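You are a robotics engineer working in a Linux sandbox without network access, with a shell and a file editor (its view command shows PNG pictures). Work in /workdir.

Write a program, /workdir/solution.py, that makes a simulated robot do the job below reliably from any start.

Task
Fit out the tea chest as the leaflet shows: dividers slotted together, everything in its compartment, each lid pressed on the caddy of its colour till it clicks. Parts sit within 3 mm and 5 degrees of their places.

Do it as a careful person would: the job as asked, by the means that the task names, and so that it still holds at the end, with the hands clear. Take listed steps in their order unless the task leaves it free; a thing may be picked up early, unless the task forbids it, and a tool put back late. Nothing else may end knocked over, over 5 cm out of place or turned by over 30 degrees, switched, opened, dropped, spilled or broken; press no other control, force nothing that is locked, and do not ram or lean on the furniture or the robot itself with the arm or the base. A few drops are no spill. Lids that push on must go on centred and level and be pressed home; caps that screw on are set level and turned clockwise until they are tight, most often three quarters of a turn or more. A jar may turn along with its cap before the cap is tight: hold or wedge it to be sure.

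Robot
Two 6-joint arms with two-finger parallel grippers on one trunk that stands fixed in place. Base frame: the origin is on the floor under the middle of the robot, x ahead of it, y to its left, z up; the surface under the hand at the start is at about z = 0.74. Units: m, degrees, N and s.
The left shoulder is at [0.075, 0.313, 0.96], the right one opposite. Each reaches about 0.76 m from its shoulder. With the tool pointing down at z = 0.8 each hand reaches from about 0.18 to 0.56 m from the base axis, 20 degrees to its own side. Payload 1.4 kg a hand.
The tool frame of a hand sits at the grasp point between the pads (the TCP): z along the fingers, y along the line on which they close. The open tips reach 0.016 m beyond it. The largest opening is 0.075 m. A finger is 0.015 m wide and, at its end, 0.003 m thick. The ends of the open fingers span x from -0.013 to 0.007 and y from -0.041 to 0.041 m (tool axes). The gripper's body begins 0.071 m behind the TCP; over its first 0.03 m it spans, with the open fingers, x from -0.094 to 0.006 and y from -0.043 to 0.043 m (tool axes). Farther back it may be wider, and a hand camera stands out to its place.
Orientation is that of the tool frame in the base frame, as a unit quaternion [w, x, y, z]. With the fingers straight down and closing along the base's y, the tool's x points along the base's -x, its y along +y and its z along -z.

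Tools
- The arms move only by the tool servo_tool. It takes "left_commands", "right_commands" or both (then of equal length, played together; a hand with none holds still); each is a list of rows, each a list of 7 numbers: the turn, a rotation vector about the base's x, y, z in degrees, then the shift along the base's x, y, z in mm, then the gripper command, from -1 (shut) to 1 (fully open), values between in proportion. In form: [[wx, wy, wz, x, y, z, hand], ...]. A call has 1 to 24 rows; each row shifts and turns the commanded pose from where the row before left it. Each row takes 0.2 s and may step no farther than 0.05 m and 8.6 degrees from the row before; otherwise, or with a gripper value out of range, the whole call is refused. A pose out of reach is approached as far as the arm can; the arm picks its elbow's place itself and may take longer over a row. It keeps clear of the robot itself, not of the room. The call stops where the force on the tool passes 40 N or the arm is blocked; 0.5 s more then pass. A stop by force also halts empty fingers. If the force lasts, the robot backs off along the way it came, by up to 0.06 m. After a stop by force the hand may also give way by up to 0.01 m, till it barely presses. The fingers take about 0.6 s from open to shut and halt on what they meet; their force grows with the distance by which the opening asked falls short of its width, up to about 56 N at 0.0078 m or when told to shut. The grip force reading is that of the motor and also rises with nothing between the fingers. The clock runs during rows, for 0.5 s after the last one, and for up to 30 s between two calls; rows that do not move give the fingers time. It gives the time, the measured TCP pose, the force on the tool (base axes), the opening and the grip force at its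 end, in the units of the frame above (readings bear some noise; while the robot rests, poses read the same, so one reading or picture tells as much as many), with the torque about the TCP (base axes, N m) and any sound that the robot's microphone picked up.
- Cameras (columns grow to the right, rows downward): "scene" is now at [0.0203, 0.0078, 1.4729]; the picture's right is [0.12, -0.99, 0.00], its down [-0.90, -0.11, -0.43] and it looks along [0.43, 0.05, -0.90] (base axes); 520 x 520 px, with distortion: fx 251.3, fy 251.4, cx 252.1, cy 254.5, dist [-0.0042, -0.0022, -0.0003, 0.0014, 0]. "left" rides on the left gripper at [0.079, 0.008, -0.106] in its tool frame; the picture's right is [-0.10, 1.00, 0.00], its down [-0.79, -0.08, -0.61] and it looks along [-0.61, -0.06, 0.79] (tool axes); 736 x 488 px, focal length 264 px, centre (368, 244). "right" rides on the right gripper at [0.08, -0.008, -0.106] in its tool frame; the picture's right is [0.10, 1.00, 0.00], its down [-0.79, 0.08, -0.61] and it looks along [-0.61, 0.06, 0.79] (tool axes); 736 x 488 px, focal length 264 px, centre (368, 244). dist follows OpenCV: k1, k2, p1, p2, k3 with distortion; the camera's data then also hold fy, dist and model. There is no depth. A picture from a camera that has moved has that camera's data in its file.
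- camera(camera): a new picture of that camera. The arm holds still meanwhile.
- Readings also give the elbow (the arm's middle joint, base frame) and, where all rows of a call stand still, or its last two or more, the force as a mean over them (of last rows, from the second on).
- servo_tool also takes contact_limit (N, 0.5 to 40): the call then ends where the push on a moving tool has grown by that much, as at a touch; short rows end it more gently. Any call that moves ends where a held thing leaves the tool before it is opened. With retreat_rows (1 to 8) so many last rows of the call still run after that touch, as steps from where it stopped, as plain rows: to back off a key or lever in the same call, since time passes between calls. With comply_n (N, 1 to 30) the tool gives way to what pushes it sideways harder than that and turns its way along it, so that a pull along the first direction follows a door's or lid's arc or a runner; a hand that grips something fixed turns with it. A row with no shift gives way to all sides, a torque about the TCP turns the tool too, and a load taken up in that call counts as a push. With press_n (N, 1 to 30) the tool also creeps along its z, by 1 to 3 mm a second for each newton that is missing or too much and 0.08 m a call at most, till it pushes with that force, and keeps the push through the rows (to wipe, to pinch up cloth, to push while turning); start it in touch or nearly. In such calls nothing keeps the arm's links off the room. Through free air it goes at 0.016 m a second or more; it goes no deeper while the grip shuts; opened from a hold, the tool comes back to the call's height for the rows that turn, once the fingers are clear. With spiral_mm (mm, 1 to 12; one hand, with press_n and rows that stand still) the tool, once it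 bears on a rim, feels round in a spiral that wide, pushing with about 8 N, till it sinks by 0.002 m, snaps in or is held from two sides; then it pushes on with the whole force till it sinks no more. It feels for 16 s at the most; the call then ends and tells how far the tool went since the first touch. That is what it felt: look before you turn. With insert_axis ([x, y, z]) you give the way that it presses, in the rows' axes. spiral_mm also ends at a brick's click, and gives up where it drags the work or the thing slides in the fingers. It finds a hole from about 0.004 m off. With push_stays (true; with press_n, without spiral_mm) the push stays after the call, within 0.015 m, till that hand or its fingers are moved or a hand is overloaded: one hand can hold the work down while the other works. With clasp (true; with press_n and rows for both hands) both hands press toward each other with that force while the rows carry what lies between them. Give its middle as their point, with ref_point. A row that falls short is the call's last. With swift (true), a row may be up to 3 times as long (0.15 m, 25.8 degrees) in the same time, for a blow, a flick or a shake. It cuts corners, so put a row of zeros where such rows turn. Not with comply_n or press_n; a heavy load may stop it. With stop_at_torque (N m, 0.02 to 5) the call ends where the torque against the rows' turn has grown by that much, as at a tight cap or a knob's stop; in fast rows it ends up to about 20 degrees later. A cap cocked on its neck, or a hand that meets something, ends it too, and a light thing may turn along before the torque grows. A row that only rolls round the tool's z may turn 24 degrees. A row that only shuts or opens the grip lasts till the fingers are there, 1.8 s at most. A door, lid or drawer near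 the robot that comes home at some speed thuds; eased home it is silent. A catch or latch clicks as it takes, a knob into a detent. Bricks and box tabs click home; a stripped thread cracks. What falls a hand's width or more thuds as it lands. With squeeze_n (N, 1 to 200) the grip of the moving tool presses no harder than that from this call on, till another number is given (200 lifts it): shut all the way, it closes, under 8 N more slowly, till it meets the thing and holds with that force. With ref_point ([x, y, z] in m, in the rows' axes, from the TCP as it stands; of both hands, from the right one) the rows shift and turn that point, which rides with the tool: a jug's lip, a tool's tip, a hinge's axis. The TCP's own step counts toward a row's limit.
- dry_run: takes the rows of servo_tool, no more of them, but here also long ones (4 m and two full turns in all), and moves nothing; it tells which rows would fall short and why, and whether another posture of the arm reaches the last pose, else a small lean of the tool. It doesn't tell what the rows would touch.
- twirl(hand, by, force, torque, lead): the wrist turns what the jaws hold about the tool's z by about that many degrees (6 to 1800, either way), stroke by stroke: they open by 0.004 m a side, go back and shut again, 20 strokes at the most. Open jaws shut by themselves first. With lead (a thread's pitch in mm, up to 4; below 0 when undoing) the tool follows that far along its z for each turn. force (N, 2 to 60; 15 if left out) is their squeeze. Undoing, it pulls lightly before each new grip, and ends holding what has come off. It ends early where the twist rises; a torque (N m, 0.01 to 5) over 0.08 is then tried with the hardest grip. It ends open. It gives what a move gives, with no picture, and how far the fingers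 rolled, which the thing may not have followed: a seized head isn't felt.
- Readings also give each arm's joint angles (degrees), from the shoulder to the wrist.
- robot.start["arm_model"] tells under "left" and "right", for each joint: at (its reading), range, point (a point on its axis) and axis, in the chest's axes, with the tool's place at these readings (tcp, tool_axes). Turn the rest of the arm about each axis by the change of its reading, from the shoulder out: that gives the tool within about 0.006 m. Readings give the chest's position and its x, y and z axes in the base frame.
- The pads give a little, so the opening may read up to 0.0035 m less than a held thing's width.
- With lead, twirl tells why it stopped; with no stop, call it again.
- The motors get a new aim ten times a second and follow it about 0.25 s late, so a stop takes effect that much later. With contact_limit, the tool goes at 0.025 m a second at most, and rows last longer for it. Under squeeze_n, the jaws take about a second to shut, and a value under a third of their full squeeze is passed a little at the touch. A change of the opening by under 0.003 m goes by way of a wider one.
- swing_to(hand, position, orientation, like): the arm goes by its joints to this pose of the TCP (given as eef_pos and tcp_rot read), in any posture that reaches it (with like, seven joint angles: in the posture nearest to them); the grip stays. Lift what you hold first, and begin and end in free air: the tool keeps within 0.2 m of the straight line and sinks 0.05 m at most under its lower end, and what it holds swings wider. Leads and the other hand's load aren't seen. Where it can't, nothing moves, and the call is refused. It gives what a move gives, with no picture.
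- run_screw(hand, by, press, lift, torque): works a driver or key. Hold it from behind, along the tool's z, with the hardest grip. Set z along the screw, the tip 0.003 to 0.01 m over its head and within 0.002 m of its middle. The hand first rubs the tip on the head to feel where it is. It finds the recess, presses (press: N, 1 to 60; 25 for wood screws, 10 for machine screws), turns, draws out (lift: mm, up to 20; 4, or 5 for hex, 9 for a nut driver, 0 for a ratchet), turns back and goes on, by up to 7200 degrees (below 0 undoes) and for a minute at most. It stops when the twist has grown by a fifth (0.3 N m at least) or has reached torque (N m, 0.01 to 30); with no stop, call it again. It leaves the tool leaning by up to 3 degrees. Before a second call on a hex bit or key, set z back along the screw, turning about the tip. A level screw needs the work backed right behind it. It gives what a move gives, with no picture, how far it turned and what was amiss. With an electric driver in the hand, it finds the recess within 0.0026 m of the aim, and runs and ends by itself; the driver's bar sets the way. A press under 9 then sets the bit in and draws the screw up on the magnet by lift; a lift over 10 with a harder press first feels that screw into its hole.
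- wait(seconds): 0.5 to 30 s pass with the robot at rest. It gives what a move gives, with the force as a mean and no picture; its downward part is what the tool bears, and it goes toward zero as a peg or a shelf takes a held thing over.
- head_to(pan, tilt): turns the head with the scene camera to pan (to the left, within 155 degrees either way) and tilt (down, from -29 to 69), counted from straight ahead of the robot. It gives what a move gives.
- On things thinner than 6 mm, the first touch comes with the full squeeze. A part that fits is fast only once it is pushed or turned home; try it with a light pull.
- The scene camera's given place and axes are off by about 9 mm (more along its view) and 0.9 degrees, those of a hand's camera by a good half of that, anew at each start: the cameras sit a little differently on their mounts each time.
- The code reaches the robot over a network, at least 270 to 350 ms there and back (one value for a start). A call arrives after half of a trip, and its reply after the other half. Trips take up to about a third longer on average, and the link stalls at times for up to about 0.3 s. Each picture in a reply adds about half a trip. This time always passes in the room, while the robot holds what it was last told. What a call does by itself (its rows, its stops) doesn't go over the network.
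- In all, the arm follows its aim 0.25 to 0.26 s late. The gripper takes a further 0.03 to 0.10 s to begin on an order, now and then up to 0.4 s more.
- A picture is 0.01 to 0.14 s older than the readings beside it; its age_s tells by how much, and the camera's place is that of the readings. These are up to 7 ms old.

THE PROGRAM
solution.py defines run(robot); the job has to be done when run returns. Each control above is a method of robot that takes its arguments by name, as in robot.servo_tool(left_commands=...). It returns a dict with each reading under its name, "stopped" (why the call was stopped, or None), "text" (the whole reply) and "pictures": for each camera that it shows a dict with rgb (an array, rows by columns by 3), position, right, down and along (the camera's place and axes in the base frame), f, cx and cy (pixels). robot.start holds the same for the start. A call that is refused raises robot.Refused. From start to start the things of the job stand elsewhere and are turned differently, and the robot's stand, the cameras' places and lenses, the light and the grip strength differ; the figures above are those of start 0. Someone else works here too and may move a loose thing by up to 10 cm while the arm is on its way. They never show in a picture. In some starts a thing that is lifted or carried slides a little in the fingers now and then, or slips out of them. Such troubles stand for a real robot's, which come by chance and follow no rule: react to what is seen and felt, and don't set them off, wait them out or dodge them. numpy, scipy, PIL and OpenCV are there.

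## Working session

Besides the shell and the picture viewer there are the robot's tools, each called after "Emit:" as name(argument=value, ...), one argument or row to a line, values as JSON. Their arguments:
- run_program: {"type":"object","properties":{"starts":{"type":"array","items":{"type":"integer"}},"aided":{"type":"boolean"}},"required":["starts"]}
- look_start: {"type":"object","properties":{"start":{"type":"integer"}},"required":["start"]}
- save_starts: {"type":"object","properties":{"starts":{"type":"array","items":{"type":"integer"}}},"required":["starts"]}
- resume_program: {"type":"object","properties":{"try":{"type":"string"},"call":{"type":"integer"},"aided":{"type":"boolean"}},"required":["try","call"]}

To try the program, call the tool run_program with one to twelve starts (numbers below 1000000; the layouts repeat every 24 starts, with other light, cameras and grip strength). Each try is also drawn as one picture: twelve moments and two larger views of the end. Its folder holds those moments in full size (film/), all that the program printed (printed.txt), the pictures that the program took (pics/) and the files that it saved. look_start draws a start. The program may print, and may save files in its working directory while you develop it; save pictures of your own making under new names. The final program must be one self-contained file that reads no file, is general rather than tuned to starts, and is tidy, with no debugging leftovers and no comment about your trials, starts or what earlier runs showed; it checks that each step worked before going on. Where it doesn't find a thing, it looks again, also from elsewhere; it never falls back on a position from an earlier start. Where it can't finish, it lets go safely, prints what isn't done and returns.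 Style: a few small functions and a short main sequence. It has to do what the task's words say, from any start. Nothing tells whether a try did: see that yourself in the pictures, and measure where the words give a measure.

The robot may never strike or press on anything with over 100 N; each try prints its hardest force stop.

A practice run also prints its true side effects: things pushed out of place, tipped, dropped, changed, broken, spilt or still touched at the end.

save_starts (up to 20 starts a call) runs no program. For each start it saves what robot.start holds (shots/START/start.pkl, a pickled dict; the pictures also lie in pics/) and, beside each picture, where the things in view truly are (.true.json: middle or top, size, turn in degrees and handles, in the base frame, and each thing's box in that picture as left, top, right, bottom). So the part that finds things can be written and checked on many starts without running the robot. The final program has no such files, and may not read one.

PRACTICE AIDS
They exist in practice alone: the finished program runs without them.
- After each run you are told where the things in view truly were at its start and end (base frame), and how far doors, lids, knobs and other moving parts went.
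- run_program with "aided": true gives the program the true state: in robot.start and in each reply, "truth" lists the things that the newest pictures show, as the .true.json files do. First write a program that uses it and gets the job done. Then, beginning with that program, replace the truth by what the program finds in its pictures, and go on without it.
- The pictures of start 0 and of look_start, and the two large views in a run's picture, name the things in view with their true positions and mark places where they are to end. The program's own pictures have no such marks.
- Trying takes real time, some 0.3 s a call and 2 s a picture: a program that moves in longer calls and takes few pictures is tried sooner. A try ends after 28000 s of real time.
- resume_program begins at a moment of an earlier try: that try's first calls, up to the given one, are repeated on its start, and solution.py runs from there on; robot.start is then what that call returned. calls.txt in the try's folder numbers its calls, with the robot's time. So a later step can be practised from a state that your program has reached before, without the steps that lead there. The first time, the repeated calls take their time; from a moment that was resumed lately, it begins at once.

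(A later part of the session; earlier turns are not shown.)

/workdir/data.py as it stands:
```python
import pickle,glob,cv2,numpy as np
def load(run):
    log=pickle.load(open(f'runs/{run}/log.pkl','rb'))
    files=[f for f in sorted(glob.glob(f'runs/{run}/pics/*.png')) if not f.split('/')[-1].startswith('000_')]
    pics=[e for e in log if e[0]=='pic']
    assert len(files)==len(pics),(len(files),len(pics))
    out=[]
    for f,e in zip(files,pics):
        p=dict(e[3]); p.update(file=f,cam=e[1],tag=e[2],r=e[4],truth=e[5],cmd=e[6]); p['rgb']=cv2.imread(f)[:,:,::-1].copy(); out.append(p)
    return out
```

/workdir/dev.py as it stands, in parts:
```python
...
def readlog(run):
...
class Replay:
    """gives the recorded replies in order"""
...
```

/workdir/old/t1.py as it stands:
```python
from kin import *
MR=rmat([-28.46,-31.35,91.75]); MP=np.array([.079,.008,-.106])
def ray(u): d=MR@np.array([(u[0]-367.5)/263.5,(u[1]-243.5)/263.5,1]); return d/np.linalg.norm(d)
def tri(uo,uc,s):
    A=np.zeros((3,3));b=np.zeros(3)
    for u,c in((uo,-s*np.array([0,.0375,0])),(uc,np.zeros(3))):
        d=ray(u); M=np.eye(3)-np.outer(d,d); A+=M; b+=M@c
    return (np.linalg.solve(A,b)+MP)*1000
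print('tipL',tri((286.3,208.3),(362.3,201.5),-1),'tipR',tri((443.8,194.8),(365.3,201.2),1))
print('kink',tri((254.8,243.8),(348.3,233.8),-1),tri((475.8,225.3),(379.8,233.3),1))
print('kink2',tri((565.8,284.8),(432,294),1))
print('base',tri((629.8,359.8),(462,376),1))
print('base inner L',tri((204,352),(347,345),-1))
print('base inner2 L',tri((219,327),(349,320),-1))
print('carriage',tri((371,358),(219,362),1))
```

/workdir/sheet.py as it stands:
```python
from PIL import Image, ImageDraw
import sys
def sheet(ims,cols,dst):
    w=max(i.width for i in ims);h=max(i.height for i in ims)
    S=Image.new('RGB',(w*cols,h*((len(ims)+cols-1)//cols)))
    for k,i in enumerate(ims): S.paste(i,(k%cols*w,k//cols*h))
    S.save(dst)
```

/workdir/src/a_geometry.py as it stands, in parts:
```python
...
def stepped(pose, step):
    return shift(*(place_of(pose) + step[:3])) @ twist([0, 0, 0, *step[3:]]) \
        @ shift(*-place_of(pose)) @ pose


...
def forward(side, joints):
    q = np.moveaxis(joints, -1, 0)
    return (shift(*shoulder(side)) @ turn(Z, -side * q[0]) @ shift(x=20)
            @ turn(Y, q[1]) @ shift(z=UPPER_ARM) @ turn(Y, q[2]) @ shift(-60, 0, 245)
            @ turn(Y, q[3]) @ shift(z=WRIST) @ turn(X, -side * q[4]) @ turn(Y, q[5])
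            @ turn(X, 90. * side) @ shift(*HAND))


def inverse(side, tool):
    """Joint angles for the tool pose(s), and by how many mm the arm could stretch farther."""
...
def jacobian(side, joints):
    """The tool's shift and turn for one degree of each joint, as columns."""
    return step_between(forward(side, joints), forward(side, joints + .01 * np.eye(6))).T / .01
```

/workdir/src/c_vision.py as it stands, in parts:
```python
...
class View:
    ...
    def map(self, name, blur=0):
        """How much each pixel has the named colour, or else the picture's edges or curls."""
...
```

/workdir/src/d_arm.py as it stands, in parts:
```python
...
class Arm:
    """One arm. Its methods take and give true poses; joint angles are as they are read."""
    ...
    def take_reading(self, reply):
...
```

```bash
cd /workdir; grep -H "real" runs/0*/out.txt | tail -22; tail -3 runs/010_start0/calls.txt; sed -n 1,200p runs/010_start0/out.txt | grep -v examine | cut -c1-220 | sed -n 60,140p; cat mock.py dev.py
```

```text
runs/006_start0/out.txt:real 260.7790858745575 began 1499.6156425476074
runs/006_start20/out.txt:real 94.20364570617676 began 1499.6060178279877
runs/007_start0/out.txt:real 175.27696704864502 began 1948.2072176933289
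runs/008_start25/out.txt:[56 p26 t118] real 176.23 cpu 14.06
runs/008_start29/out.txt:[56 p26 t110] real 169.55 cpu 13.72
runs/008_start32/out.txt:[56 p26 t122] real 175.44 cpu 13.13
runs/008_start39/out.txt:[56 p26 t116] real 161.26 cpu 13.05
runs/008_start41/out.txt:[56 p26 t115] real 164.94 cpu 13.52
runs/008_start43/out.txt:[56 p26 t112] real 175.13 cpu 13.63
runs/009_start0/out.txt:[55 p25 t120] real 232.33 cpu 18.32
runs/009_start2/out.txt:[54 p24 t126] real 245.08 cpu 19.07
runs/009_start5/out.txt:[56 p25 t123] real 232.70 cpu 18.81
runs/009_start6/out.txt:[55 p25 t124] real 235.23 cpu 18.10
runs/010_start0/out.txt:[178 p70 t352] real 854.73 cpu 78.99
runs/010_start2/out.txt:[181 p69 t377] real 874.45 cpu 58.31
runs/010_start5/out.txt:[97 p40 t215] real 519.17 cpu 67.03
runs/010_start6/out.txt:[98 p40 t230] real 523.57 cpu 55.83
runs/011_start0/out.txt:[129 p0 t201] real 301.79 cpu 0.96
runs/011_start24/out.txt:[129 p0 t202] real 308.46 cpu 0.95
176 343.5 s camera
177 347.7 s servo_tool
178 352.6 s servo_tool
[45 p20 t99]   move right 5 miss [-0.19  1.97 10.11  0.37 -0.25  0.21] [ 0.15 -0.41 -1.79  1.92 -0.35 -0.01] F [ 6.  -0.1  3.9]
[46 p21 t99] survey right 25.65 70.24
[47 p21 t102]   move right 7 miss [-0.59  0.62 -7.2   0.24  0.66 -0.09] [-0.05  0.7   0.31 -0.42 -0.42  0.08] F [-5.9 -2.  -1.3]
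[48 p22 t102] survey right 16.21 42.93
[49 p22 t108]   move right 22 miss [ 0.23 -0.8   4.09 -0.08 -0.29  0.26] [-0.06 -0.14 -0.74  0.62  0.05 -0.32] F [-1.2  0.7 -0.4]
[50 p23 t108] survey right 6.30 22.04
[51 p23 t112]   move right 11 miss [-0.89  2.57 -4.43 -0.19  1.01 -0.37] [ 0.35  1.13 -1.15  1.18  0.27  0.69] F [1.2 0.1 0.4]
[52 p24 t112] survey right 4.36 13.87
[53 p24 t115]   move right 10 miss [ 2.01 -2.87 -1.84 -0.4  -0.06  0.  ] [-0.19  0.47 -0.12 -0.65  0.26 -0.37] F [ 3.6 -0.5  0.4]
[55 p25 t120]   move right 15 miss [-2.74  2.89  2.93  0.5   0.18 -0.22] [ 0.33 -0.27 -0.52  1.04 -0.4   0.6 ] F [ 1.1 -0.7  1. ]
[55 p25 t120] bounds [[-230. -602.    0.]
 [ 486.  598. 1000.]]
[55 p25 t120] plan wood long divider left 0.61 5.00
[56 p25 t153]   move left 10 miss [ 1.33 -1.99 -0.32 -0.1  -0.33  0.43] [ 0.23  0.02  0.03 -0.42 -0.    0.66] F [-1.8 -0.3  0.6]
[57 p26 t153]   sight wood long divider [ 0.19  2.52 -0.75 -1.57  0.76  0.04] q 0.86 shown 0.98 [1.22 0.13 3.63 0.22 0.55 0.05]
[58 p26 t155]   move left 4 miss [-2.44  1.63 -0.35 -0.05  0.57  0.01] [-0.27  0.02  0.12  0.43 -0.15 -0.25] F [-0.1  1.   0.3]
[59 p27 t155]   sight wood long divider [-0.39 -0.75 -0.   -0.72  0.12  0.  ] q 0.94 shown 0.76 [0.86 0.09 1.88 0.19 0.46 0.05]
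[60 p27 t158]   move left 4 miss [ 0.53 -0.01 -0.43  0.05  0.15 -0.29] [ 0.03  0.27 -0.31  0.2   0.01 -0.26] F [ 2.5 -0.6  0.1]
[61 p27 t159] gripped wood long divider 3.10 [ 0.23  0.7  -0.52  0.17  0.15 -0.28]
[62 p27 t161]   move left 5 miss [ 0.26  1.38  0.41 -0.11 -0.35  0.11] [-0.27 -0.33  0.37 -0.41 -0.07 -0.15] F [ 0.2 -0.5 -1.2]
[63 p27 t166]   move left 20 miss [-1.48 -0.15 -1.86  0.15 -0.05  0.12] [ 0.13 -0.32  1.04 -0.73  0.16  0.25] F [ 0.  -0.4  0.7]
[64 p28 t166]   chest left [ 2.44  0.07  0.13 -0.18  0.18 -0.11] q 1.00 shown 0.62 [0.17 0.07 0.22 0.1  0.23 0.07]
[64 p28 t166] watch [-177.12 -167.12  177.63] -1.42
[65 p28 t172]   move right 14 miss [-0.23  0.64 -2.86  0.09 -0.46  0.02] [ 0.15 -0.24  1.06 -1.27  0.16  0.1 ] F [-5.  -3.3 -1.5]
[66 p29 t172]   chest left [ 0.09  0.01  0.22 -0.2   0.17  0.01] q 1.00 shown 0.62 [0.17 0.07 0.21 0.1  0.23 0.07]
[66 p29 t172]   load wood long divider by left [-0.92 -0.04  0.69 -0.01  0.22 -0.  ] q 0.90 shown 0.23 [0.73 0.21 1.71 0.29 0.68 0.38]
[66 p29 t172] own   [-0.39  2.62 51.46 -0.13 -0.57  0.21]
[67 p30 t172]   chest right [-3.43  0.61 -0.25 -0.11 -0.09  0.12] q 0.92 shown 0.78 [0.13 0.1  0.26 0.09 0.11 0.06]
[67 p30 t172] other [ 1.37  1.84 51.62 -0.29 -1.42  0.38] 0.85 [0.25 0.68 0.6  0.36 0.22 0.25]
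[68 p30 t175]   move left 3 miss [-0.17  1.12 -0.23  0.15  0.29  0.1 ] [-0.1   0.28 -0.46  0.5   0.04 -0.  ] F [-1.5 -0.3  0.2]
[69 p30 t177]   move left 1 miss [ 0.3  -1.49 -1.31 -0.24  0.01 -0.28] [ 0.08  0.19 -0.09 -0.16 -0.24 -0.2 ] F [ 1.7 -0.2 -1.3]
[70 p30 t178]   move left 1 miss [ 0.22  1.91  1.83  0.16 -0.04  0.04] [-0.16 -0.2  -0.03  0.27  0.16 -0.13] F [12.  -4.4  0. ]
[71 p30 t179]   move left 1 miss [-1.09 -0.98 -0.89 -0.09  0.03 -0.04] [ 0.12 -0.17  0.52 -0.36 -0.09  0.09] F [-6.3  3.3  0.4]
[72 p31 t179]   chest left [-0.71 -0.71  0.03 -0.22  0.16 -0.05] q 1.00 shown 0.61 [0.16 0.07 0.19 0.09 0.19 0.07]
[72 p31 t179]   load wood long divider by left [-0.69 -0.26  0.66  0.08 -1.21 -0.06] q 0.97 shown 0.23 [0.71 0.21 1.7  0.26 0.58 0.38]
[72 p31 t179] own   [-2.32 -0.58 46.62  0.08  2.71  0.01]
[73 p32 t179]   chest right [-2.63  1.18 -0.17 -0.14 -0.07  0.14] q 0.94 shown 0.79 [0.13 0.1  0.27 0.1  0.1  0.06]
[73 p32 t179] other [-0.93 -1.02 44.59 -0.22  1.53  0.03] 0.85 [0.29 0.7  0.59 0.37 0.21 0.24]
[74 p32 t182]   move left 1 miss [ 2.08  0.12  1.68 -0.16 -0.4   0.18] [-0.11 -0.05 -0.31 -0.09 -0.01  0.07] F [-3.3  0.8 -0.7]
[75 p32 t183]   move left 1 miss [-3.14  0.63 -2.93  0.3   0.72 -0.06] [0.07 0.19 0.33 0.26 0.02 0.01] F [ 1.1 -0.4 -1.1]
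[76 p32 t184]   move left 1 miss [ 5.82 -1.71  5.33 -0.56 -1.14 -0.18] [-0.1  -0.06 -1.14 -0.05 -0.12 -0.26] F [-8.2  2.4 -1.9]
[77 p32 t186]   move left 2 miss [-3.15  0.53 -1.79  0.54  0.49  0.11] [ 0.19 -0.01  0.48  0.16  0.34  0.29] F [ 1.  -0.4  0.2]
[78 p32 t188]   lean left miss [-0.06 -0.3  -1.72 -0.1   0.32 -0.04] [-0.03  0.45 -0.46  0.28 -0.2  -0.06] F [-1.6 -1.   0.3] [0.03, 0.03, 0.02]
[79 p33 t188]   chest left [ 1.2   2.12  0.07 -0.21  0.17  0.23] q 0.99 shown 0.61 [0.15 0.07 0.18 0.08 0.18 0.07]
[79 p33 t188]   load wood long divider by left [-0.68 -0.29  0.41  0.02 -0.81 -0.05] q 0.96 shown 0.18 [1.06 0.21 1.77 0.29 2.21 0.38]
[79 p33 t188] own   [-4.33  0.59 36.25  0.36  2.4  -0.23]
[80 p34 t188]   chest right [-3.74 -0.9  -0.4  -0.06  0.02 -0.05] q 0.92 shown 0.90 [0.13 0.09 0.18 0.07 0.09 0.05]
[80 p34 t188] other [-3.46  1.13 35.87  0.5   1.75 -0.46] 0.85 [0.28 0.7  0.63 0.36 0.23 0.25]
[81 p34 t190]   lean left miss [-0.52 -1.48 -2.52 -0.1   0.17 -0.11] [ 0.13  0.31 -0.01 -0.18 -0.16  0.03] F [ 4.  -1.5  0.2] [0.04, 0.0, 0.0]
[82 p34 t192]   lean left miss [-0.51 -2.24 -0.58 -0.73  0.42 -0.12] [-0.02  0.27 -0.46  0.33 -0.84 -0.11] F [-3.2  1.9  0.1] [0.0, 0.04, 0.01]
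[83 p35 t192]   chest left [ 0.15 -0.62  0.02 -0.12  0.12 -0.16] q 0.99 shown 0.60 [0.15 0.07 0.18 0.08 0.17 0.07]
[83 p35 t192]   load wood long divider by left [-0.44 -0.08  0.49 -0.13 -1.09  0.  ] q 0.91 shown 0.17 [1.12 0.21 1.76 0.32 2.31 0.38]
[83 p35 t192] own   [-0.65 -0.53 32.58  0.3   2.57  0.06]
[84 p36 t192]   chest right [-3.69 -0.33 -0.45 -0.05  0.04  0.07] q 0.93 shown 0.89 [0.13 0.09 0.17 0.07 0.09 0.05]
[84 p36 t192] other [ 0.14  0.26 31.71  0.39  1.83 -0.29] 0.85 [0.39 0.77 0.7  0.37 0.25 0.27]
[85 p36 t195]   lean left miss [-1.87 -1.66  0.33 -0.33  0.39 -0.03] [ 0.1  -0.07  0.01  0.29 -0.45  0.09] F [-3.5  1.8  0.1] [-0.05, 0.02, -0.06]
[86 p36 t198]   lean left miss [-0.91  0.21  2.98 -0.33  0.56  0.12] [-0.17 -0.01 -0.72  1.14 -0.51 -0.03] F [-7.7  1.8  4. ] [0.07, 0.15, -0.02]
[87 p37 t198]   chest left [-0.22  0.49  0.07 -0.19  0.08  0.03] q 0.99 shown 0.59 [0.13 0.06 0.15 0.07 0.14 0.07]
[87 p37 t198]   load wood long divider by left [ 0.14  0.06  0.13  0.   -0.22  0.01] q 0.29 shown 0.03 [1.33 0.26 1.82 0.4  2.5  0.39]
[87 p37 t198] own   [-0.72  0.21  0.88  0.62  0.24 -0.11]
[88 p38 t198]   chest right [-3.39 -0.88 -0.47 -0.07  0.04  0.03] q 0.94 shown 0.87 [0.13 0.09 0.17 0.08 0.09 0.05]
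[88 p38 t198] other [ 0.04 -0.41  0.33  0.39  0.04  0.05] 0.88 [0.55 0.97 1.15 0.39 0.44 0.35]
[90 p38 t204]   lean left miss [ 2.66 -2.43  1.41 -0.57 -0.09 -0.07] [-0.02  0.65 -1.61  0.67 -0.5  -0.08] F [-1.8  1.1 -1.2] [-0.01, -0.07, -0.01]
[91 p39 t204]   chest left [-0.61 -0.96  0.36 -0.16  0.19 -0.11] q 0.99 shown 0.63 [0.14 0.07 0.22 0.1  0.18 0.05]
[92 p40 t204]   chest right [-2.89  0.06 -0.17 -0.09  0.07  0.11] q 0.89 shown 0.97 [0.12 0.08 0.15 0.06 0.08 0.05]
[93 p40 t209]   move right 14 miss [-0.59 -1.98  3.03 -0.13  0.05  0.22] [-0.52  0.13 -0.78  0.69  0.04 -0.75] F [ 0.6 -0.1  2.1]
[94 p40 t213]   move left 16 miss [ 0.19  0.19 -0.25  0.16 -0.18  0.02] [ 0.08 -0.15  0.16 -0.21  0.16  0.06] F [1.7 0.5 0.8]
[94 p40 t213] plan wood short divider left 1.61 25.00
[95 p40 t217]   move left 10 miss [ 1.74 -0.55  0.82 -0.09  0.04  0.28] [ 0.13  0.25 -0.52  0.29  0.08  0.41] F [-0.4 -1.2  0.7]
[96 p41 t217]   sight wood short divider [-0.92  0.3   3.41  0.53 -0.37  0.71] q 0.98 shown 1.00 [1.03 0.05 1.45 0.18 0.9  0.07]
[97 p41 t219]   move left 4 miss [-1.09 -0.46 -0.88 -0.16  0.09 -0.33] [-0.06  0.01  0.22 -0.1  -0.29 -0.3 ] F [-0.4 -0.5  1.9]
[98 p42 t219]   sight wood short divider [-0.45 -0.42  0.22  0.27 -0.42 -0.11] q 0.97 shown 1.00 [0.97 0.09 0.96 0.25 0.64 0.07]
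[99 p42 t222]   move left 4 miss [-1.04  0.07  0.8   0.2  -0.06  0.15] [ 0.09 -0.37  0.29 -0.01  0.27  0.14] F [-0.2  1.1  0.6]
[100 p42 t223]   move left 1 miss [ 2.65  0.15  0.47 -0.03 -0.3  -0.36] [-0.04  0.21 -0.38 -0.12 -0.23 -0.34] F [-7.3 -0.5  0.8]
[101 p42 t224]   move left 1 miss [-3.4   0.39  0.16  0.14  0.63  0.37] [ 0.   -0.29  0.15  0.74  0.36  0.25] F [ 0.7 -0.2 -0.7]
[102 p42 t225]   move left 1 miss [ 4.21  0.03  0.99 -0.07 -0.88 -0.13] [-0.02  0.09 -0.16 -0.8  -0.24 -0.06] F [-2.  -0.2  0.7]
[103 p42 t227] gripped wood short divider 3.20 [ 4.41  0.03  1.01  0.06 -0.99 -0.22]
[104 p42 t229]   move left 6 miss [-2.56 -0.08 -1.72  0.19  0.57  0.16] [0.12 0.13 0.18 0.23 0.36 0.14] F [-0.1  0.2 -1.8]
[105 p42 t234]   move left 20 miss [ 0.97 -0.47 -3.06  0.   -0.14 -0.08] [-0.    0.28  0.19 -0.61  0.06 -0.11] F [-3.7  2.6 -0.7]
[106 p43 t234]   chest left [-0.16 -0.11 -0.42 -0.04  0.19 -0.02] q 0.78 shown 0.83 [0.06 0.05 0.07 0.04 0.05 0.04]
from dev import *
class Mock:
    """ideal arms; blank pictures"""
    class Refused(Exception): pass
    def __init__(s,start,last=None):
        s.start=start; s.r={k:v for k,v in (last or start).items() if k!='pictures'}; s.r['stopped']=None; s.r['text']=''; s.calls=s.pics=s.rows=0; s.width=lambda name:4
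        s.mount={n:inv(s.pose(n,start))@camera_pose(start['pictures'][n]) for n in('left','right')}
    def pose(s,n,r=None):
        r=r or s.r; w,x,y,z=r[n+'_tcp_rot']; p=shift(*np.multiply(r[n+'_eef_pos'],1000)); p[:3,:3]=Rotation.from_quat([x,y,z,w]).as_matrix(); return p
    def servo_tool(s,**kw):
        s.calls+=1
        for n in('left','right'):
            rows=kw.get(n+'_commands')
            if rows is None: continue
            assert 1<=len(rows)<=24; p=s.pose(n); s.rows+=len(rows)
            for r in rows:
                r=np.array(r); assert norm(r[:3])<=8.6 and norm(r[3:6])<=50 and abs(r[6])<=1,r
                p=stepped(p,np.r_[r[3:6],r[:3]])
            x,y,z,w=Rotation.from_matrix(p[:3,:3]).as_quat(); s.r=dict(s.r); s.r[n+'_tcp_rot']=[w,x,y,z]; s.r[n+'_eef_pos']=list(place_of(p)/1000); s.r[n+'_grip_width']=((r[6]+1)*37.5 or s.width(n))/1000
        return s.r
    def camera(s,camera):
        s.pics+=1; p=dict(s.start['pictures'][camera])
        if camera!='scene': T=s.pose(camera)@s.mount[camera]; p.update(position=place_of(T)/1000,right=T[:3,0],down=T[:3,1],along=T[:3,2])
        return dict(s.r,pictures={camera:p})
class FakeFit:
    def __init__(s,view,edges_of,start,pivot,spread,solids=()):
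        Outline(view,edges_of,start,solids); s.pose=start; s.offset=np.zeros(6); s.spread=np.full(6,.1); s.shown=s.support=s.tint=s.quality=1.
class Switch:
    def __init__(s,run): s.r=Replay(run); s.start=s.r.start; s.Refused=s.r.Refused
    def __getattr__(s,name):
        def call(**kw):
            import dev
            try: return getattr(s.r,name)(**kw)
            except End: s.r=Mock(s.start,s.r.last); dev.Fit=FakeFit; dev.FRICTION[:]=0; print('== mock'); return getattr(s.r,name)(**kw)
        return call
if __name__=='__main__':
    import dev; exec(open(sys.argv[1]).read(),dev.__dict__); dev.run(Switch(sys.argv[2]))
import glob,pickle,sys,time,json,os
def LOG(*a): print(*["%.2f"%x if isinstance(x,float) else x for x in a]) if VERB[0] else 0
VERB=[1]
def SHOW(*a): pass
exec(''.join(open(f).read() for f in sorted(glob.glob('/workdir/src/[a-y]_*.py'))))
from data import load
from sheet import sheet, Image
np.set_printoptions(precision=2,suppress=True,linewidth=170)
NOM={'left':twist([79,8,-106,-28.46,-31.35,91.75]),'right':twist([80,-8,-106,-30.63,-27.68,81.06])}
def campose(p):
    T=shift(*np.array(p['position'])*1000); T[:3,:3]=Rotation.from_matrix(np.c_[p['right'],p['down'],p['along']]).as_matrix(); return T
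def whiteof(rgb):
    a=rgb[::4,::4].reshape(-1,3).astype(float); l=a.sum(1); return np.median(a[l>np.percentile(l,80)],0)
def draw(view,fits,box=None,sc=1,text=''):
    im=np.clip(255*np.clip(view.rgb/view.white*.8,0,1)**.75,0,255).astype('u1'); im[view.covered>0]=im[view.covered>0]*.8+[0,0,50]
    if box is None: box=(0,0,im.shape[1],im.shape[0])
    if isinstance(box,int):
        c=np.median(fits[0].debug[0]+view.centre,0).astype(int); c=np.clip(c,box,[im.shape[1]-box,im.shape[0]-box]); box=(c[0]-box,c[1]-box,c[0]+box,c[1]+box)
    im=cv2.resize(im[box[1]:box[3],box[0]:box[2]],None,fx=sc,fy=sc,interpolation=cv2.INTER_CUBIC)
    for f in fits:
        if not hasattr(f,'debug'): continue
        px,n,fo,w,sh,miss=f.debug; px=px+view.centre
        for u,ww,s,m in zip(px,w,sh,miss):
            if s: cv2.circle(im,tuple(np.round(((u+.5-box[:2])*sc-.5)*8).astype(int).tolist()),8 if sc>1 else 5,(0,255,0) if ww>0 and abs(m)<.8 else (255,0,255),-1,cv2.LINE_AA,3)
    cv2.putText(im,text,(3,12),0,.4,(0,255,255))
    return Image.fromarray(im)
def readlog(run):
    out=[]; f=open(f'/workdir/runs/{run}/log.pkl','rb')
    try:
        while True: out.append(pickle.load(f))
    except Exception: pass
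    files=[x for x in sorted(glob.glob(f'/workdir/runs/{run}/pics/*.png'),key=lambda x:int(x.split('/')[-1].split('_')[0])) if not x.split('/')[-1].startswith('000_')]
    k=0
    for e in out:
        if e[0]=='camera' and k<len(files): e[2]['file']=files[k]; k+=1
    return out
class End(BaseException): pass
class Replay:
    """gives the recorded replies in order"""
    class Refused(Exception): pass
    def __init__(s,run,stop=None): s.log=readlog(run); s.start=s.log[0][2]; s.i=0; s.stop=stop or len(s.log)-1; s.truth={}
    def __getattr__(s,name):
        def call(**kw):
            if s.i>=s.stop: raise End()
            if name!=s.log[s.i+1][0]:
                if name=='camera':
                    while s.log[s.i+1][0]!='camera': s.i+=1
                else: return s.last
            s.i+=1; n,k,r=s.log[s.i]
            if n=='camera':
                c=k['camera']; r=dict(r); r['pictures']={c:dict(r['pictures'][c],rgb=cv2.imread(r['file'])[:,:,::-1].copy())}
            else: s.last=r
            return r
        return call
def truths(run):
    T={}
    for n,k,r in readlog(run):
        for t in r.get('truth') or []: T[t['name'],tuple(np.round(t['centre'],2))]=t
    return list(T.values())
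def thing_of(t):
    n=t['name']; w=n.split()
    th=Thing('lid',w[0]) if 'lid' in n else Thing('caddy',w[0]) if 'caddy' in n else Thing('jar','amber' if 'honey' in n else 'white') if 'jar' in n else Thing('carton','pink') if 'carton' in n else Thing(n,'wood') if 'divider' in n else None
    if th: th.pose=shift(*np.multiply(t['centre'],1000))@turn(Z,t['yaw'])@shift(z=-th.size[2]/2); th.tilt=t['tilt']
    return th
def surveyed(run):
    r=Replay(run); arms=[Arm(r,'left',1),Arm(r,'right',-1)]
    for a in arms: a.park()
    chest=find_chest(r); views=calibrate(arms,chest)
    while True:
        try: 
            nxt=[e for e in r.log[r.i+1:] if e[0]=='camera' and e[1]['camera']!='scene'][0]
        except IndexError: break
        a=arms[nxt[1]['camera']=='right']; views.append(a.look())
    return r,arms,chest,views
```

```bash
cd /workdir; cat m3.py; grep -v "move\|TEXT" runs/011_start0/out.txt | tail -32 | cut -c1-200; grep TEXT runs/01[01]_*/out.txt | cut -c1-260 | awk '{$1="";$2="";$3="";print}' | sort | uniq -c | sort -rn | head
```

```text
def run(robot):
    arm = Arm(robot, "left", 1)
    arm.set_grip(0)
    goal = shift(510, 150, 880) @ pointing(-30, 20)
    arm.travel(goal)
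    def raw(rows, **kw):
        r = robot.servo_tool(left_commands=[[*map(float, w), -1.] for w in rows], **kw); arm.take_reading(r); return r
    def rep(tag, ref):
        LOG(tag, step_between(ref, arm.tool), arm.force)
    ref = arm.tool
    for k in range(2):
        raw([[0] * 6]); rep('zero', ref)
    for axis in (3, 4, 5):
        out = []
        for s in [1] * 6 + [-1] * 12 + [1] * 6:
            raw([np.eye(6)[axis] * s]); out.append(step_between(ref, arm.tool)[:3])
        LOG('steps', axis, '\n', np.array(out).T.round(1))
    arm.aim, arm.command = arm.joints, arm.joints
    base = arm.joints.copy()
    def at(d): return inverse(1, shift(*d) @ forward(1, base))[0]
    sign = np.where(at((0, 0, -5)) >= base, 1, -1)
    for scale in (1, 2):
      ref = None
      for d in ((0, 0, 0), (0, 0, 0), (1, 0, 0), (1, 1, 0), (1, 1, 1), (-2, -1, 0), (0, 0, 0)):
        q = at(d); back = q - sign * (2 * FRICTION + .35) * scale
        arm.send([back, back, (back + q) / 2, q, q])
        ref = arm.tool if ref is None else ref
        LOG('approach', scale, d, step_between(ref, arm.tool))
    for amps in ((1, -.8, .6, -.4, .2), (2, 2, -1.6, -1.6, 1.3, 1.3, -1.1, -1.1, .9, .9, -.7, -.7, .5, .5)):
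      ref = None
      for d in ((0, 0, 0), (0, 0, 0), (1, 0, 0), (1, 1, 0), (1, 1, 1), (-2, -1, 0), (0, 0, 0)):
        q = at(d)
        arm.send([q + sign * FRICTION * a * (2 if len(amps) < 6 else 1) for a in amps] + [q])
        ref = arm.tool if ref is None else ref
        LOG('dither', len(amps), d, step_between(ref, arm.tool))
    for tilt in (0, 30):
        arm.aim, arm.command = arm.joints, arm.joints
        arm.travel(shift(370, 80, 775) @ pointing(-30, tilt))
        for k in range(8):
            raw([[0, 0, 0, 0, 0, -4]] * 2 + [[0] * 6] * 2); LOG('down', tilt, 8 * k + 8, untwist(arm.tool)[:3], 180 - lean_of(arm.tool), arm.force, arm.reply['left_joint angles'])
        raw([[0, 0, 0, 0, 0, 8]] * 6 + [[0] * 6] * 2); LOG('up', untwist(arm.tool)[:3], 180 - lean_of(arm.tool), arm.force)
        r = raw([[0] * 6] * 15, press_n=20, insert_axis=[0, 0, -1]); LOG('press', untwist(arm.tool)[:3], 180 - lean_of(arm.tool), arm.force, r['stopped'])
        raw([[0] * 6] * 2); LOG('after', untwist(arm.tool)[:3], 180 - lean_of(arm.tool), arm.force)
        raw([[0, 0, 0, 0, 0, 10]] * 3); LOG('up30', untwist(arm.tool)[:3], 180 - lean_of(arm.tool), arm.force)
[97 p0 t126] dither 14 (0, 0, 0) [ 0.  0.  0.  0.  0. -0.]
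[98 p0 t130] dither 14 (0, 0, 0) [ 4.34  0.78  5.71 -0.09 -0.69  0.13]
[99 p0 t134] dither 14 (1, 0, 0) [ 2.6   0.79  0.84 -0.07 -0.23 -0.02]
[100 p0 t138] dither 14 (1, 1, 0) [ 3.13  1.48  3.74  0.01 -0.37  0.01]
[101 p0 t142] dither 14 (1, 1, 1) [ 1.32  2.28  2.99 -0.05 -0.24 -0.13]
[102 p0 t145] dither 14 (-2, -1, 0) [-0.57  0.89  3.53 -0.   -0.37  0.11]
[103 p0 t149] dither 14 (0, 0, 0) [ 1.12  0.78  3.99 -0.26 -0.53 -0.02]
[105 p0 t154] down 0 8 [367.79  79.57 766.45] 0.49 [-1.4  0.6  1.4] [35.1, 45.8, 0.0, 89.6, 44.3, 90.1, 5.0]
[106 p0 t156] down 0 16 [369.09  79.93 758.02] 0.40 [-0.5  0.4  1.8] [35.0, 47.0, 0.0, 89.7, 43.0, 90.1, 4.9]
[107 p0 t157] down 0 24 [368.93  79.47 752.11] 0.40 [-1.6  0.9  2.2] [35.0, 47.7, 0.0, 89.8, 42.0, 90.1, 4.9]
[108 p0 t159] down 0 32 [368.72  79.28 751.72] 0.40 [-0.4  1.2  4.8] [35.1, 47.8, 0.0, 89.9, 42.0, 90.1, 5.0]
[109 p0 t161] down 0 40 [368.72  79.28 751.41] 0.40 [-2.3  1.2  9.1] [35.0, 47.8, 0.0, 89.9, 41.9, 90.1, 5.0]
[110 p0 t162] down 0 48 [368.82  79.38 751.  ] 0.59 [-4.1  4.  13.2] [35.0, 48.0, 0.0, 89.6, 42.2, 90.1, 5.0]
[111 p0 t164] down 0 56 [368.72  79.18 750.39] 0.85 [-3.9  2.8 15.3] [35.0, 48.3, 0.0, 89.2, 42.5, 90.1, 5.0]
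[112 p0 t166] down 0 64 [368.52  78.88 750.09] 0.90 [-3.2  2.3 18.6] [35.1, 48.4, 0.0, 89.1, 42.6, 90.2, 5.0]
[113 p0 t168] up [367.75  80.85 752.63] 0.94 [ 1.2 -2.2 -1. ]
[114 p0 t172] press [367.64  80.56 750.31] 1.25 [-4.6  3.8 18.5] None
[115 p0 t173] after [367.64  80.56 750.31] 1.25 [-4.7  3.8 19.4]
[116 p0 t175] up30 [368.15  80.95 752.12] 1.10 [ 2.9 -3.9  3.3]
[118 p0 t181] down 30 8 [369.86  80.24 752.22] 30.36 [ 0.2 -0.3  0.9] [36.2, 29.6, 0.0, 128.6, -9.3, 93.4, 5.5]
[119 p0 t182] down 30 16 [369.26  79.66 751.22] 30.53 [-2.8  2.1  8.8] [36.3, 29.7, 0.0, 128.8, -9.9, 93.4, 5.6]
[120 p0 t184] down 30 24 [369.65  80.26 750.52] 30.50 [-7.8  5.2 18.6] [36.2, 29.8, 0.0, 128.8, -10.0, 93.5, 5.5]
[121 p0 t186] down 30 32 [370.05  80.36 750.02] 30.55 [-11.9   7.3  26.3] [36.3, 30.0, 0.0, 128.8, -10.1, 93.7, 5.5]
[122 p0 t187] down 30 40 [369.64  80.97 748.73] 30.39 [-13.9   9.7  33.1] [36.3, 30.2, 0.0, 128.8, -10.2, 93.8, 5.5]
[123 p0 t188] down 30 48 [368.49  83.45 751.79] 29.93 [ 0.9 -0.1  2.4] [36.5, 29.4, 0.0, 128.8, -8.8, 94.8, 5.5]
[124 p0 t190] down 30 56 [368.98  83.75 751.08] 30.07 [-6.9  4.5 14. ] [36.4, 29.6, 0.0, 128.8, -9.1, 94.7, 5.5]
[125 p0 t192] down 30 64 [368.88  83.65 750.58] 30.04 [-9.8  6.6 22.8] [36.5, 29.7, 0.0, 128.8, -9.2, 94.8, 5.5]
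[126 p0 t194] up [367.26  84.33 774.64] 29.83 [-0.3  0.4 -1.9]
[127 p0 t198] press [368.08  82.26 750.18] 30.27 [-8.9  7.  23.1] None
[128 p0 t199] after [368.08  82.26 750.18] 30.27 [-8.6  5.7 22.9]
[129 p0 t201] up30 [365.92  84.52 753.85] 29.52 [ 1.2  0.1 -2.8]
[129 p0 t201] real 301.79 cpu 0.96
      6    TEXT stops so far: 1, the hardest at 40 N
      5    TEXT stops so far: 2, the hardest at 46 N
      1    TEXT stops so far: 2, the hardest at 46 N stopped in row 2 (left hand): the force on the tool passed its limit at 40 N (the readings are from after the stop); the commanded pose is now the measured one
      1    TEXT stops so far: 1, the hardest at 46 N stopped in row 3 (left hand): the force on the tool passed its limit at 46 N (the readings are from after the stop); the commanded pose is now the measured one
      1    TEXT stops so far: 1, the hardest at 40 N stopped in row 2 (left hand): the force on the tool passed its limit at 40 N (the readings are from after the stop); the commanded pose is now the measured one
```

```bash
cd /workdir; python3 -c "
import pickle,numpy as np
L=pickle.load(open('layouts.pkl','rb'))
print(type(L), len(L)); 
k=list(L)[0] if isinstance(L,dict) else 0
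print(L[k] if not isinstance(L[k],dict) else list(L[k].items())[:3])
" | cut -c1-3000; cat t1.py; cat sh.py; ls start0/pics shots/0 shots/0/pics
```

```text
<class 'dict'> 24
[{'name': 'long divider', 'centre': [0.488, 0.246, 0.767], 'size': [0.283, 0.004, 0.038], 'yaw': 0.0, 'tilt': 0, 'foot_top_z': [0.748, 0.786], 'box': [201, 241, 249, 307]}, {'name': 'short divider', 'centre': [0.408, 0.288, 0.767], 'size': [0.115, 0.004, 0.038], 'yaw': 0.0, 'tilt': 0, 'foot_top_z': [0.748, 0.786], 'box': [232, 239, 265, 290]}, {'name': 'short divider', 'centre': [0.408, 0.338, 0.767], 'size': [0.115, 0.004, 0.038], 'yaw': 0.0, 'tilt': 0, 'foot_top_z': [0.748, 0.786], 'box': [267, 234, 286, 267]}, {'name': 'short divider', 'centre': [0.408, 0.388, 0.767], 'size': [0.115, 0.004, 0.038], 'yaw': 0.0, 'tilt': 0, 'foot_top_z': [0.748, 0.786], 'box': [316, 250, 328, 300]}, {'name': 'short divider', 'centre': [0.408, 0.438, 0.767], 'size': [0.115, 0.004, 0.038], 'yaw': 0.0, 'tilt': 0, 'foot_top_z': [0.748, 0.786], 'box': [338, 224, 357, 296]}, {'name': 'green tea caddy', 'centre': [0.598, -0.463, 0.77], 'size': [0.046, 0.046, 0.06], 'yaw': -98.0, 'tilt': 0, 'foot_top_z': [0.74, 0.8]}, {'name': 'yellow tea caddy', 'centre': [0.489, -0.365, 0.778], 'size': [0.046, 0.046, 0.06], 'yaw': -10.0, 'tilt': 0, 'foot_top_z': [0.748, 0.808]}, {'name': 'red tea caddy', 'centre': [0.619, -0.389, 0.778], 'size': [0.046, 0.046, 0.06], 'yaw': -2.0, 'tilt': 0, 'foot_top_z': [0.748, 0.808], 'box': [0, 375, 23, 400]}, {'name': 'blue tea caddy', 'centre': [0.776, -0.388, 0.77], 'size': [0.046, 0.046, 0.06], 'yaw': -66.0, 'tilt': 0, 'foot_top_z': [0.74, 0.8], 'box': [39, 397, 81, 430]}, {'name': 'purple tea caddy', 'centre': [0.528, -0.239, 0.778], 'size': [0.046, 0.046, 0.06], 'yaw': -90.0, 'tilt': 0, 'foot_top_z':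 [0.748, 0.808], 'box': [0, 339, 47, 380]}, {'name': 'honey jar', 'centre': [0.736, 0.432, 0.769], 'size': [0.042, 0.042, 0.058], 'yaw': -40.0, 'tilt': 0, 'foot_top_z': [0.74, 0.798], 'box': [365, 355, 385, 389]}, {'name': 'creamer jar', 'centre': [0.404, 0.542, 0.769], 'size': [0.042, 0.042, 0.058], 'yaw': -80.0, 'tilt': 0, 'foot_top_z': [0.74, 0.798], 'box': [401, 229, 436, 274]}, {'name': 'pink sugar carton', 'centre': [0.528, 0.323, 0.777], 'size': [0.047, 0.047, 0.058], 'yaw': -145.0, 'tilt': 0, 'foot_top_z': [0.748, 0.806]}, {'name': 'creamer jar', 'centre': [0.704, 0.258, 0.769], 'size': [0.042, 0.042, 0.058], 'yaw': -47.0, 'tilt': 0, 'foot_top_z': [0.74, 0.798]}, {'name': 'honey jar', 'centre': [0.585, 0.536, 0.769], 'size': [0.042, 0.042, 0.058], 'yaw': 177.0, 'tilt': 0, 'foot_top_z': [0.74, 0.798], 'box': [405, 307, 432, 345]}, {'name': 'green caddy lid', 'centre': [0.352, -0.421, 0.753], 'size': [0.049, 0.049, 0.016], 'yaw': -90.0, 'tilt': 13, 'foot_top_z': [0.74, 0.766]}]
from dev import *
import io,contextlib
def parts():
    return [Thing('long divider','wood')]+[Thing('short divider','wood') for _ in range(4)]+[Thing(k,c) for k in('lid','caddy') for c in('green','yellow','red','blue','purple')]+[Thing('carton','pink')]+[Thing('jar',c) for c in('amber','amber','white','white')]
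for run in sys.argv[1:]:
    VERB[0]=0; r,arms,chest,views=surveyed(run); T=[th for th in map(thing_of,truths(run)) if th]
    ld=[t for t in T if 'long' in t.kind][0]; G=chest.pose@inv(ld.pose@shift(25.5,-213,-8))
    P=parts(); c=place_of(chest.pose); t=time.time(); VERB[0]=1
    with contextlib.redirect_stdout(open(f'v/{run}.txt','w')): detect(views,P+[chest],P,((c[0]-250,c[0]+330),(c[1]-570,c[1]+570)))
    out=[]
    for p in P:
        if p.pose is None: out.append(f'**{p} missing**'); continue
        m=place_of(inv(G)@p.middle()); C=[(m-place_of(t.middle()),t.tilt) for t in T if str(t)==str(p)]
        if C: d,tl=min(C,key=lambda d:norm(d[0])); out.append('%s%s %s %d/%d'%('**' if norm(d)>9 else '',str(p)[:3]+p.kind[:2],np.round(d).astype(int),lean_of(p.pose),tl))
    print(run,'%.0fs'%(time.time()-t),'; '.join(out))
    import resource; print('rss',resource.getrusage(0).ru_maxrss/1e3,flush=True)
import sys
from sheet import *
# sh.py run cols scale n n n  (f-pictures; n may be n:x0,y0,x1,y1)
run,cols,sc=sys.argv[1],int(sys.argv[2]),float(sys.argv[3]); ims=[]
import glob,os
for a in sys.argv[4:]:
    if '/' in a: run,a=a.split('/')
    n,_,box=a.partition(':'); f=f'runs/{run}/f{int(n):03d}.jpg'
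    if not os.path.exists(f): f=[x for x in sorted(glob.glob(f'runs/{run}/pics/*.png'),key=lambda x:int(x.split('/')[-1].split('_')[0])) if '/000_' not in x][int(n)-1]
    im=Image.open(f).convert('RGB')
    if box: im=im.crop(tuple(map(int,box.split(','))))
    ims.append(im.resize((int(im.width*sc),int(im.height*sc)),Image.BICUBIC))
sheet(ims,cols,'v/a.png')
shots/0:
pics
start.pkl

shots/0/pics:
000_left.json
000_left.png
000_left.true.json
000_right.json
000_right.png
000_right.true.json
000_scene.json
000_scene.png
000_scene.true.json

start0/pics:
000_left.json
000_left.png
000_right.json
000_right.png
000_scene.json
000_scene.png
```

```bash
cd /workdir; cat > t4.py <<'E'
from dev import *
for run in ('011_start0','011_start24'):
    log=readlog(run); a=Arm(Replay(run),'left',1); cmd=forward(1,a.joints); R=[]
    for i,(n,kw,r) in enumerate(log[1:],1):
        for w in kw['left_commands']: cmd=stepped(cmd,np.r_[w[3:6],w[:3]])
        a.take_reading(r)
        if r['stopped'] or 'press_n' in kw: break
        e=inverse(1,cmd)[0]-a.joints
        J=jacobian(1,a.joints); J=np.r_[J[:3]/1000*57.3,J[3:]]
        tau=-J.T@np.r_[a.force,r['left_wrist_torque']]
        R.append((e,tau,a.joints))
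        if i>100: print(i,e,tau)
    E,T,Q=map(np.array,zip(*R))
    for j in range(6):
        A=np.c_[E[:,j],np.ones(len(E))]; c=np.linalg.lstsq(A,T[:,j],rcond=None)[0]; print(j,'K Nm/deg',c,'res',np.std(A@c-T[:,j]),'range',E[:,j].min(),E[:,j].max())
print(log[5][2].keys()); print(log[5][2]['text'])
E
python3 t4.py; python3 - <<'E'
import pickle,numpy as np
L=pickle.load(open('/workdir/layouts.pkl','rb'))
import collections
print(collections.Counter(t['name'] for k in L for t in L[k]))
print({k:len(L[k]) for k in L})
E
```

```text
101 [ 0.03  0.5  -1.02  0.33  0.15  0.15] [ 0.19 -0.18 -0.38 -0.29 -0.06 -0.03]
102 [ 0.1   0.47 -0.63  0.1   0.01  0.02] [-0.17  0.85  2.28  1.73  0.05  0.08]
103 [ 0.04  0.7  -0.96  0.42  0.22  0.02] [-0.15  0.11 -0.54 -0.58  0.09 -0.03]
104 [-0.26  0.88 -0.45 -0.31  0.27  0.05] [ 0.16  0.27 -0.03 -0.21 -0.08  0.05]
105 [-0.19  0.86 -0.52 -0.21  0.27 -0.02] [-0.12  0.2  -0.34 -0.44  0.07 -0.01]
106 [-0.05  0.74 -0.38 -0.13  0.23  0.01] [ 0.    0.5   0.04 -0.26  0.03  0.01]
107 [-0.12  0.97 -0.26 -0.48  0.23  0.04] [-0.04  0.55 -0.2  -0.41  0.07 -0.04]
108 [-0.16  1.96 -0.1  -1.63  0.23  0.01] [ 0.27  1.57  0.45 -0.41 -0.15  0.05]
109 [-0.16  2.98  0.03 -2.78  0.23  0.01] [-0.12  2.79  0.56 -0.98  0.02 -0.02]
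110 [-0.11  3.83  0.42 -4.24  0.31  0.05] [ 0.32  3.72  0.13 -1.84 -0.09  0.07]
111 [-0.15  4.64  0.82 -5.7   0.28  0.01] [-0.01  4.64  0.78 -1.75 -0.01  0.03]
112 [-0.24  5.72  0.84 -6.83  0.17 -0.08] [ 0.04  5.99  1.63 -1.72  0.   -0.02]
113 [-0.02 -0.14 -0.29  0.08  0.32  0.04] [-0.39  0.1   0.69  0.59  0.15 -0.09]
0 K Nm/deg [ 0.72 -0.01] res 0.2776550076089972 range -0.26700161675006484 0.3082863981241708
1 K Nm/deg [ 0.9  -0.17] res 0.6105979866443948 range -0.5750222553728506 5.715954644306585
2 K Nm/deg [ 0.26 -0.1 ] res 1.1168037456458362 range -1.0191046326065276 0.8408536410873921
3 K Nm/deg [ 0.22 -0.14] res 0.852136986679502 range -6.833440730294967 0.5679136926143968
4 K Nm/deg [-0.06  0.01] res 0.09601285583641106 range -0.4664551247485207 0.43371799699227154
5 K Nm/deg [ 0.15 -0.  ] res 0.05690926529959993 range -0.3239430713847131 0.1953094896363261
101 [ 0.15 -0.12 -0.   -0.06  0.17  0.15] [ 0.18 -0.54 -1.01 -0.7  -0.06 -0.05]
102 [ 0.04  0.13 -0.17  0.07 -0.35  0.02] [ 0.44 -0.53 -0.68 -0.37 -0.15  0.05]
103 [ 0.18 -0.03 -0.2   0.05  0.18  0.19] [ 0.46  0.62  2.19  1.87 -0.18  0.08]
104 [ 0.25  0.26  0.54 -0.51  0.34  0.31] [-0.13  0.5   0.31 -0.01  0.08 -0.05]
105 [ 0.16  0.4   0.11 -0.23  0.34  0.33] [ 0.19  0.07 -0.07 -0.14 -0.   -0.01]
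106 [ 0.2   0.46  0.39 -0.56  0.34  0.26] [-0.05  0.52  0.36  0.02  0.09 -0.02]
107 [ 0.17  0.38  0.24 -0.45  0.38  0.34] [ 0.27  0.58  0.05 -0.26 -0.07  0.01]
108 [ 0.2   1.36  0.44 -1.63  0.38  0.26] [ 0.16  0.97 -0.39 -0.87 -0.06  0.06]
109 [ 0.21  2.39  0.57 -2.78  0.38  0.27] [-0.52  2.36  0.48 -0.8   0.26 -0.05]
110 [ 0.21  3.29  0.88 -4.14  0.31  0.26] [ 0.21  3.91  1.11 -1.04 -0.08  0.01]
111 [ 0.25  4.26  1.05 -5.39  0.35  0.31] [-0.11  4.67  0.7  -1.84  0.08 -0.01]
112 [ 0.18  5.23  1.25 -6.71  0.28  0.23] [ 0.03  6.18  1.45 -1.98  0.07 -0.03]
113 [ 0.21 -0.67  0.5   0.09  0.35  0.27] [-0.15  0.39  1.14  0.84  0.11 -0.04]
0 K Nm/deg [0.2  0.03] res 0.2561912193334863 range -0.24006241166613052 0.3505479416667825
1 K Nm/deg [ 0.97 -0.31] res 0.6826323374888529 range -0.6709957336042862 5.232245259891954
2 K Nm/deg [0.76 0.17] res 1.0111056324518954 range -1.3911821357082061 1.2494158858481654
3 K Nm/deg [ 0.19 -0.17] res 0.8030664334849855 range -6.710857294943018 0.8257269216370489
4 K Nm/deg [ 0.02 -0.02] res 0.09137591762606881 range -0.35192770654926164 0.6401000971777933
5 K Nm/deg [0.07 0.  ] res 0.05533504303147404 range -0.4294502311022832 0.4068533971533892
dict_keys(['stopped', 'text', 'clock', 'left_eef_pos', 'left_tcp_rot', 'left_force', 'left_wrist_torque', 'left_grip_width', 'left_grasp_force', 'left_joint angles', 'left_elbow', 'right_eef_pos', 'right_tcp_rot', 'right_force', 'right_wrist_torque', 'right_grip_width', 'right_grasp_force', 'right_joint angles', 'right_elbow', "left joints allow a turn about the tool's z of", 'chest position', 'chest axes', 'head pan, tilt', 'truth', 'pictures'])
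clock: 9.6
left_eef_pos: [0.5156, 0.1487, 0.8866]
left_tcp_rot: [0.183, 0.253, 0.949, -0.046]
left_force: [-2.8, 1.6, 0.2]
left_wrist_torque: [0.03, -0.05, -0.06]
left_grip_width: 0.0
left_grasp_force: 42.4
left_joint angles: [18.0, 38.3, 0.0, 74.7, 45.6, 85.8, -11.1]
left_elbow: [0.2375, 0.2442, 1.1679]
right_eef_pos: [0.2853, -0.4308, 1.0146]
right_tcp_rot: [0.002, -0.001, 1.0, -0.005]
right_force: [-0.4, -0.6, -0.4]
right_wrist_torque: [-0.02, 0.02, -0.01]
right_grip_width: 0.0752
right_grasp_force: 0.1
right_joint angles: [-25.6, 5.9, 0.0, 90.5, 83.2, 90.5, -25.7]
right_elbow: [0.1013, -0.3191, 1.2239]
left joints allow a turn about the tool's z of: [110.0, -130.0]
chest position: [0.0, -0.0001, 0.9601]
chest axes: [[1.0, 0.0, 0.0], [0.0, 1.0, 0.0], [0.0, 0.0, 1.0]]
head pan, tilt: [7.1, 66.0]
Counter({'short divider': 96, 'honey jar': 45, 'creamer jar': 45, 'long divider': 24, 'green tea caddy': 24, 'yellow tea caddy': 24, 'red tea caddy': 24, 'blue tea caddy': 24, 'purple tea caddy': 24, 'green caddy lid': 24, 'pink sugar carton': 23, 'yellow caddy lid': 11, 'red caddy lid': 4, 'blue caddy lid': 3})
{0: 16, 1: 16, 2: 16, 3: 16, 4: 16, 5: 19, 6: 16, 7: 16, 8: 19, 9: 16, 10: 16, 11: 16, 12: 16, 13: 16, 14: 16, 15: 17, 16: 16, 17: 17, 18: 16, 19: 19, 20: 16, 21: 16, 22: 16, 23: 16}
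```

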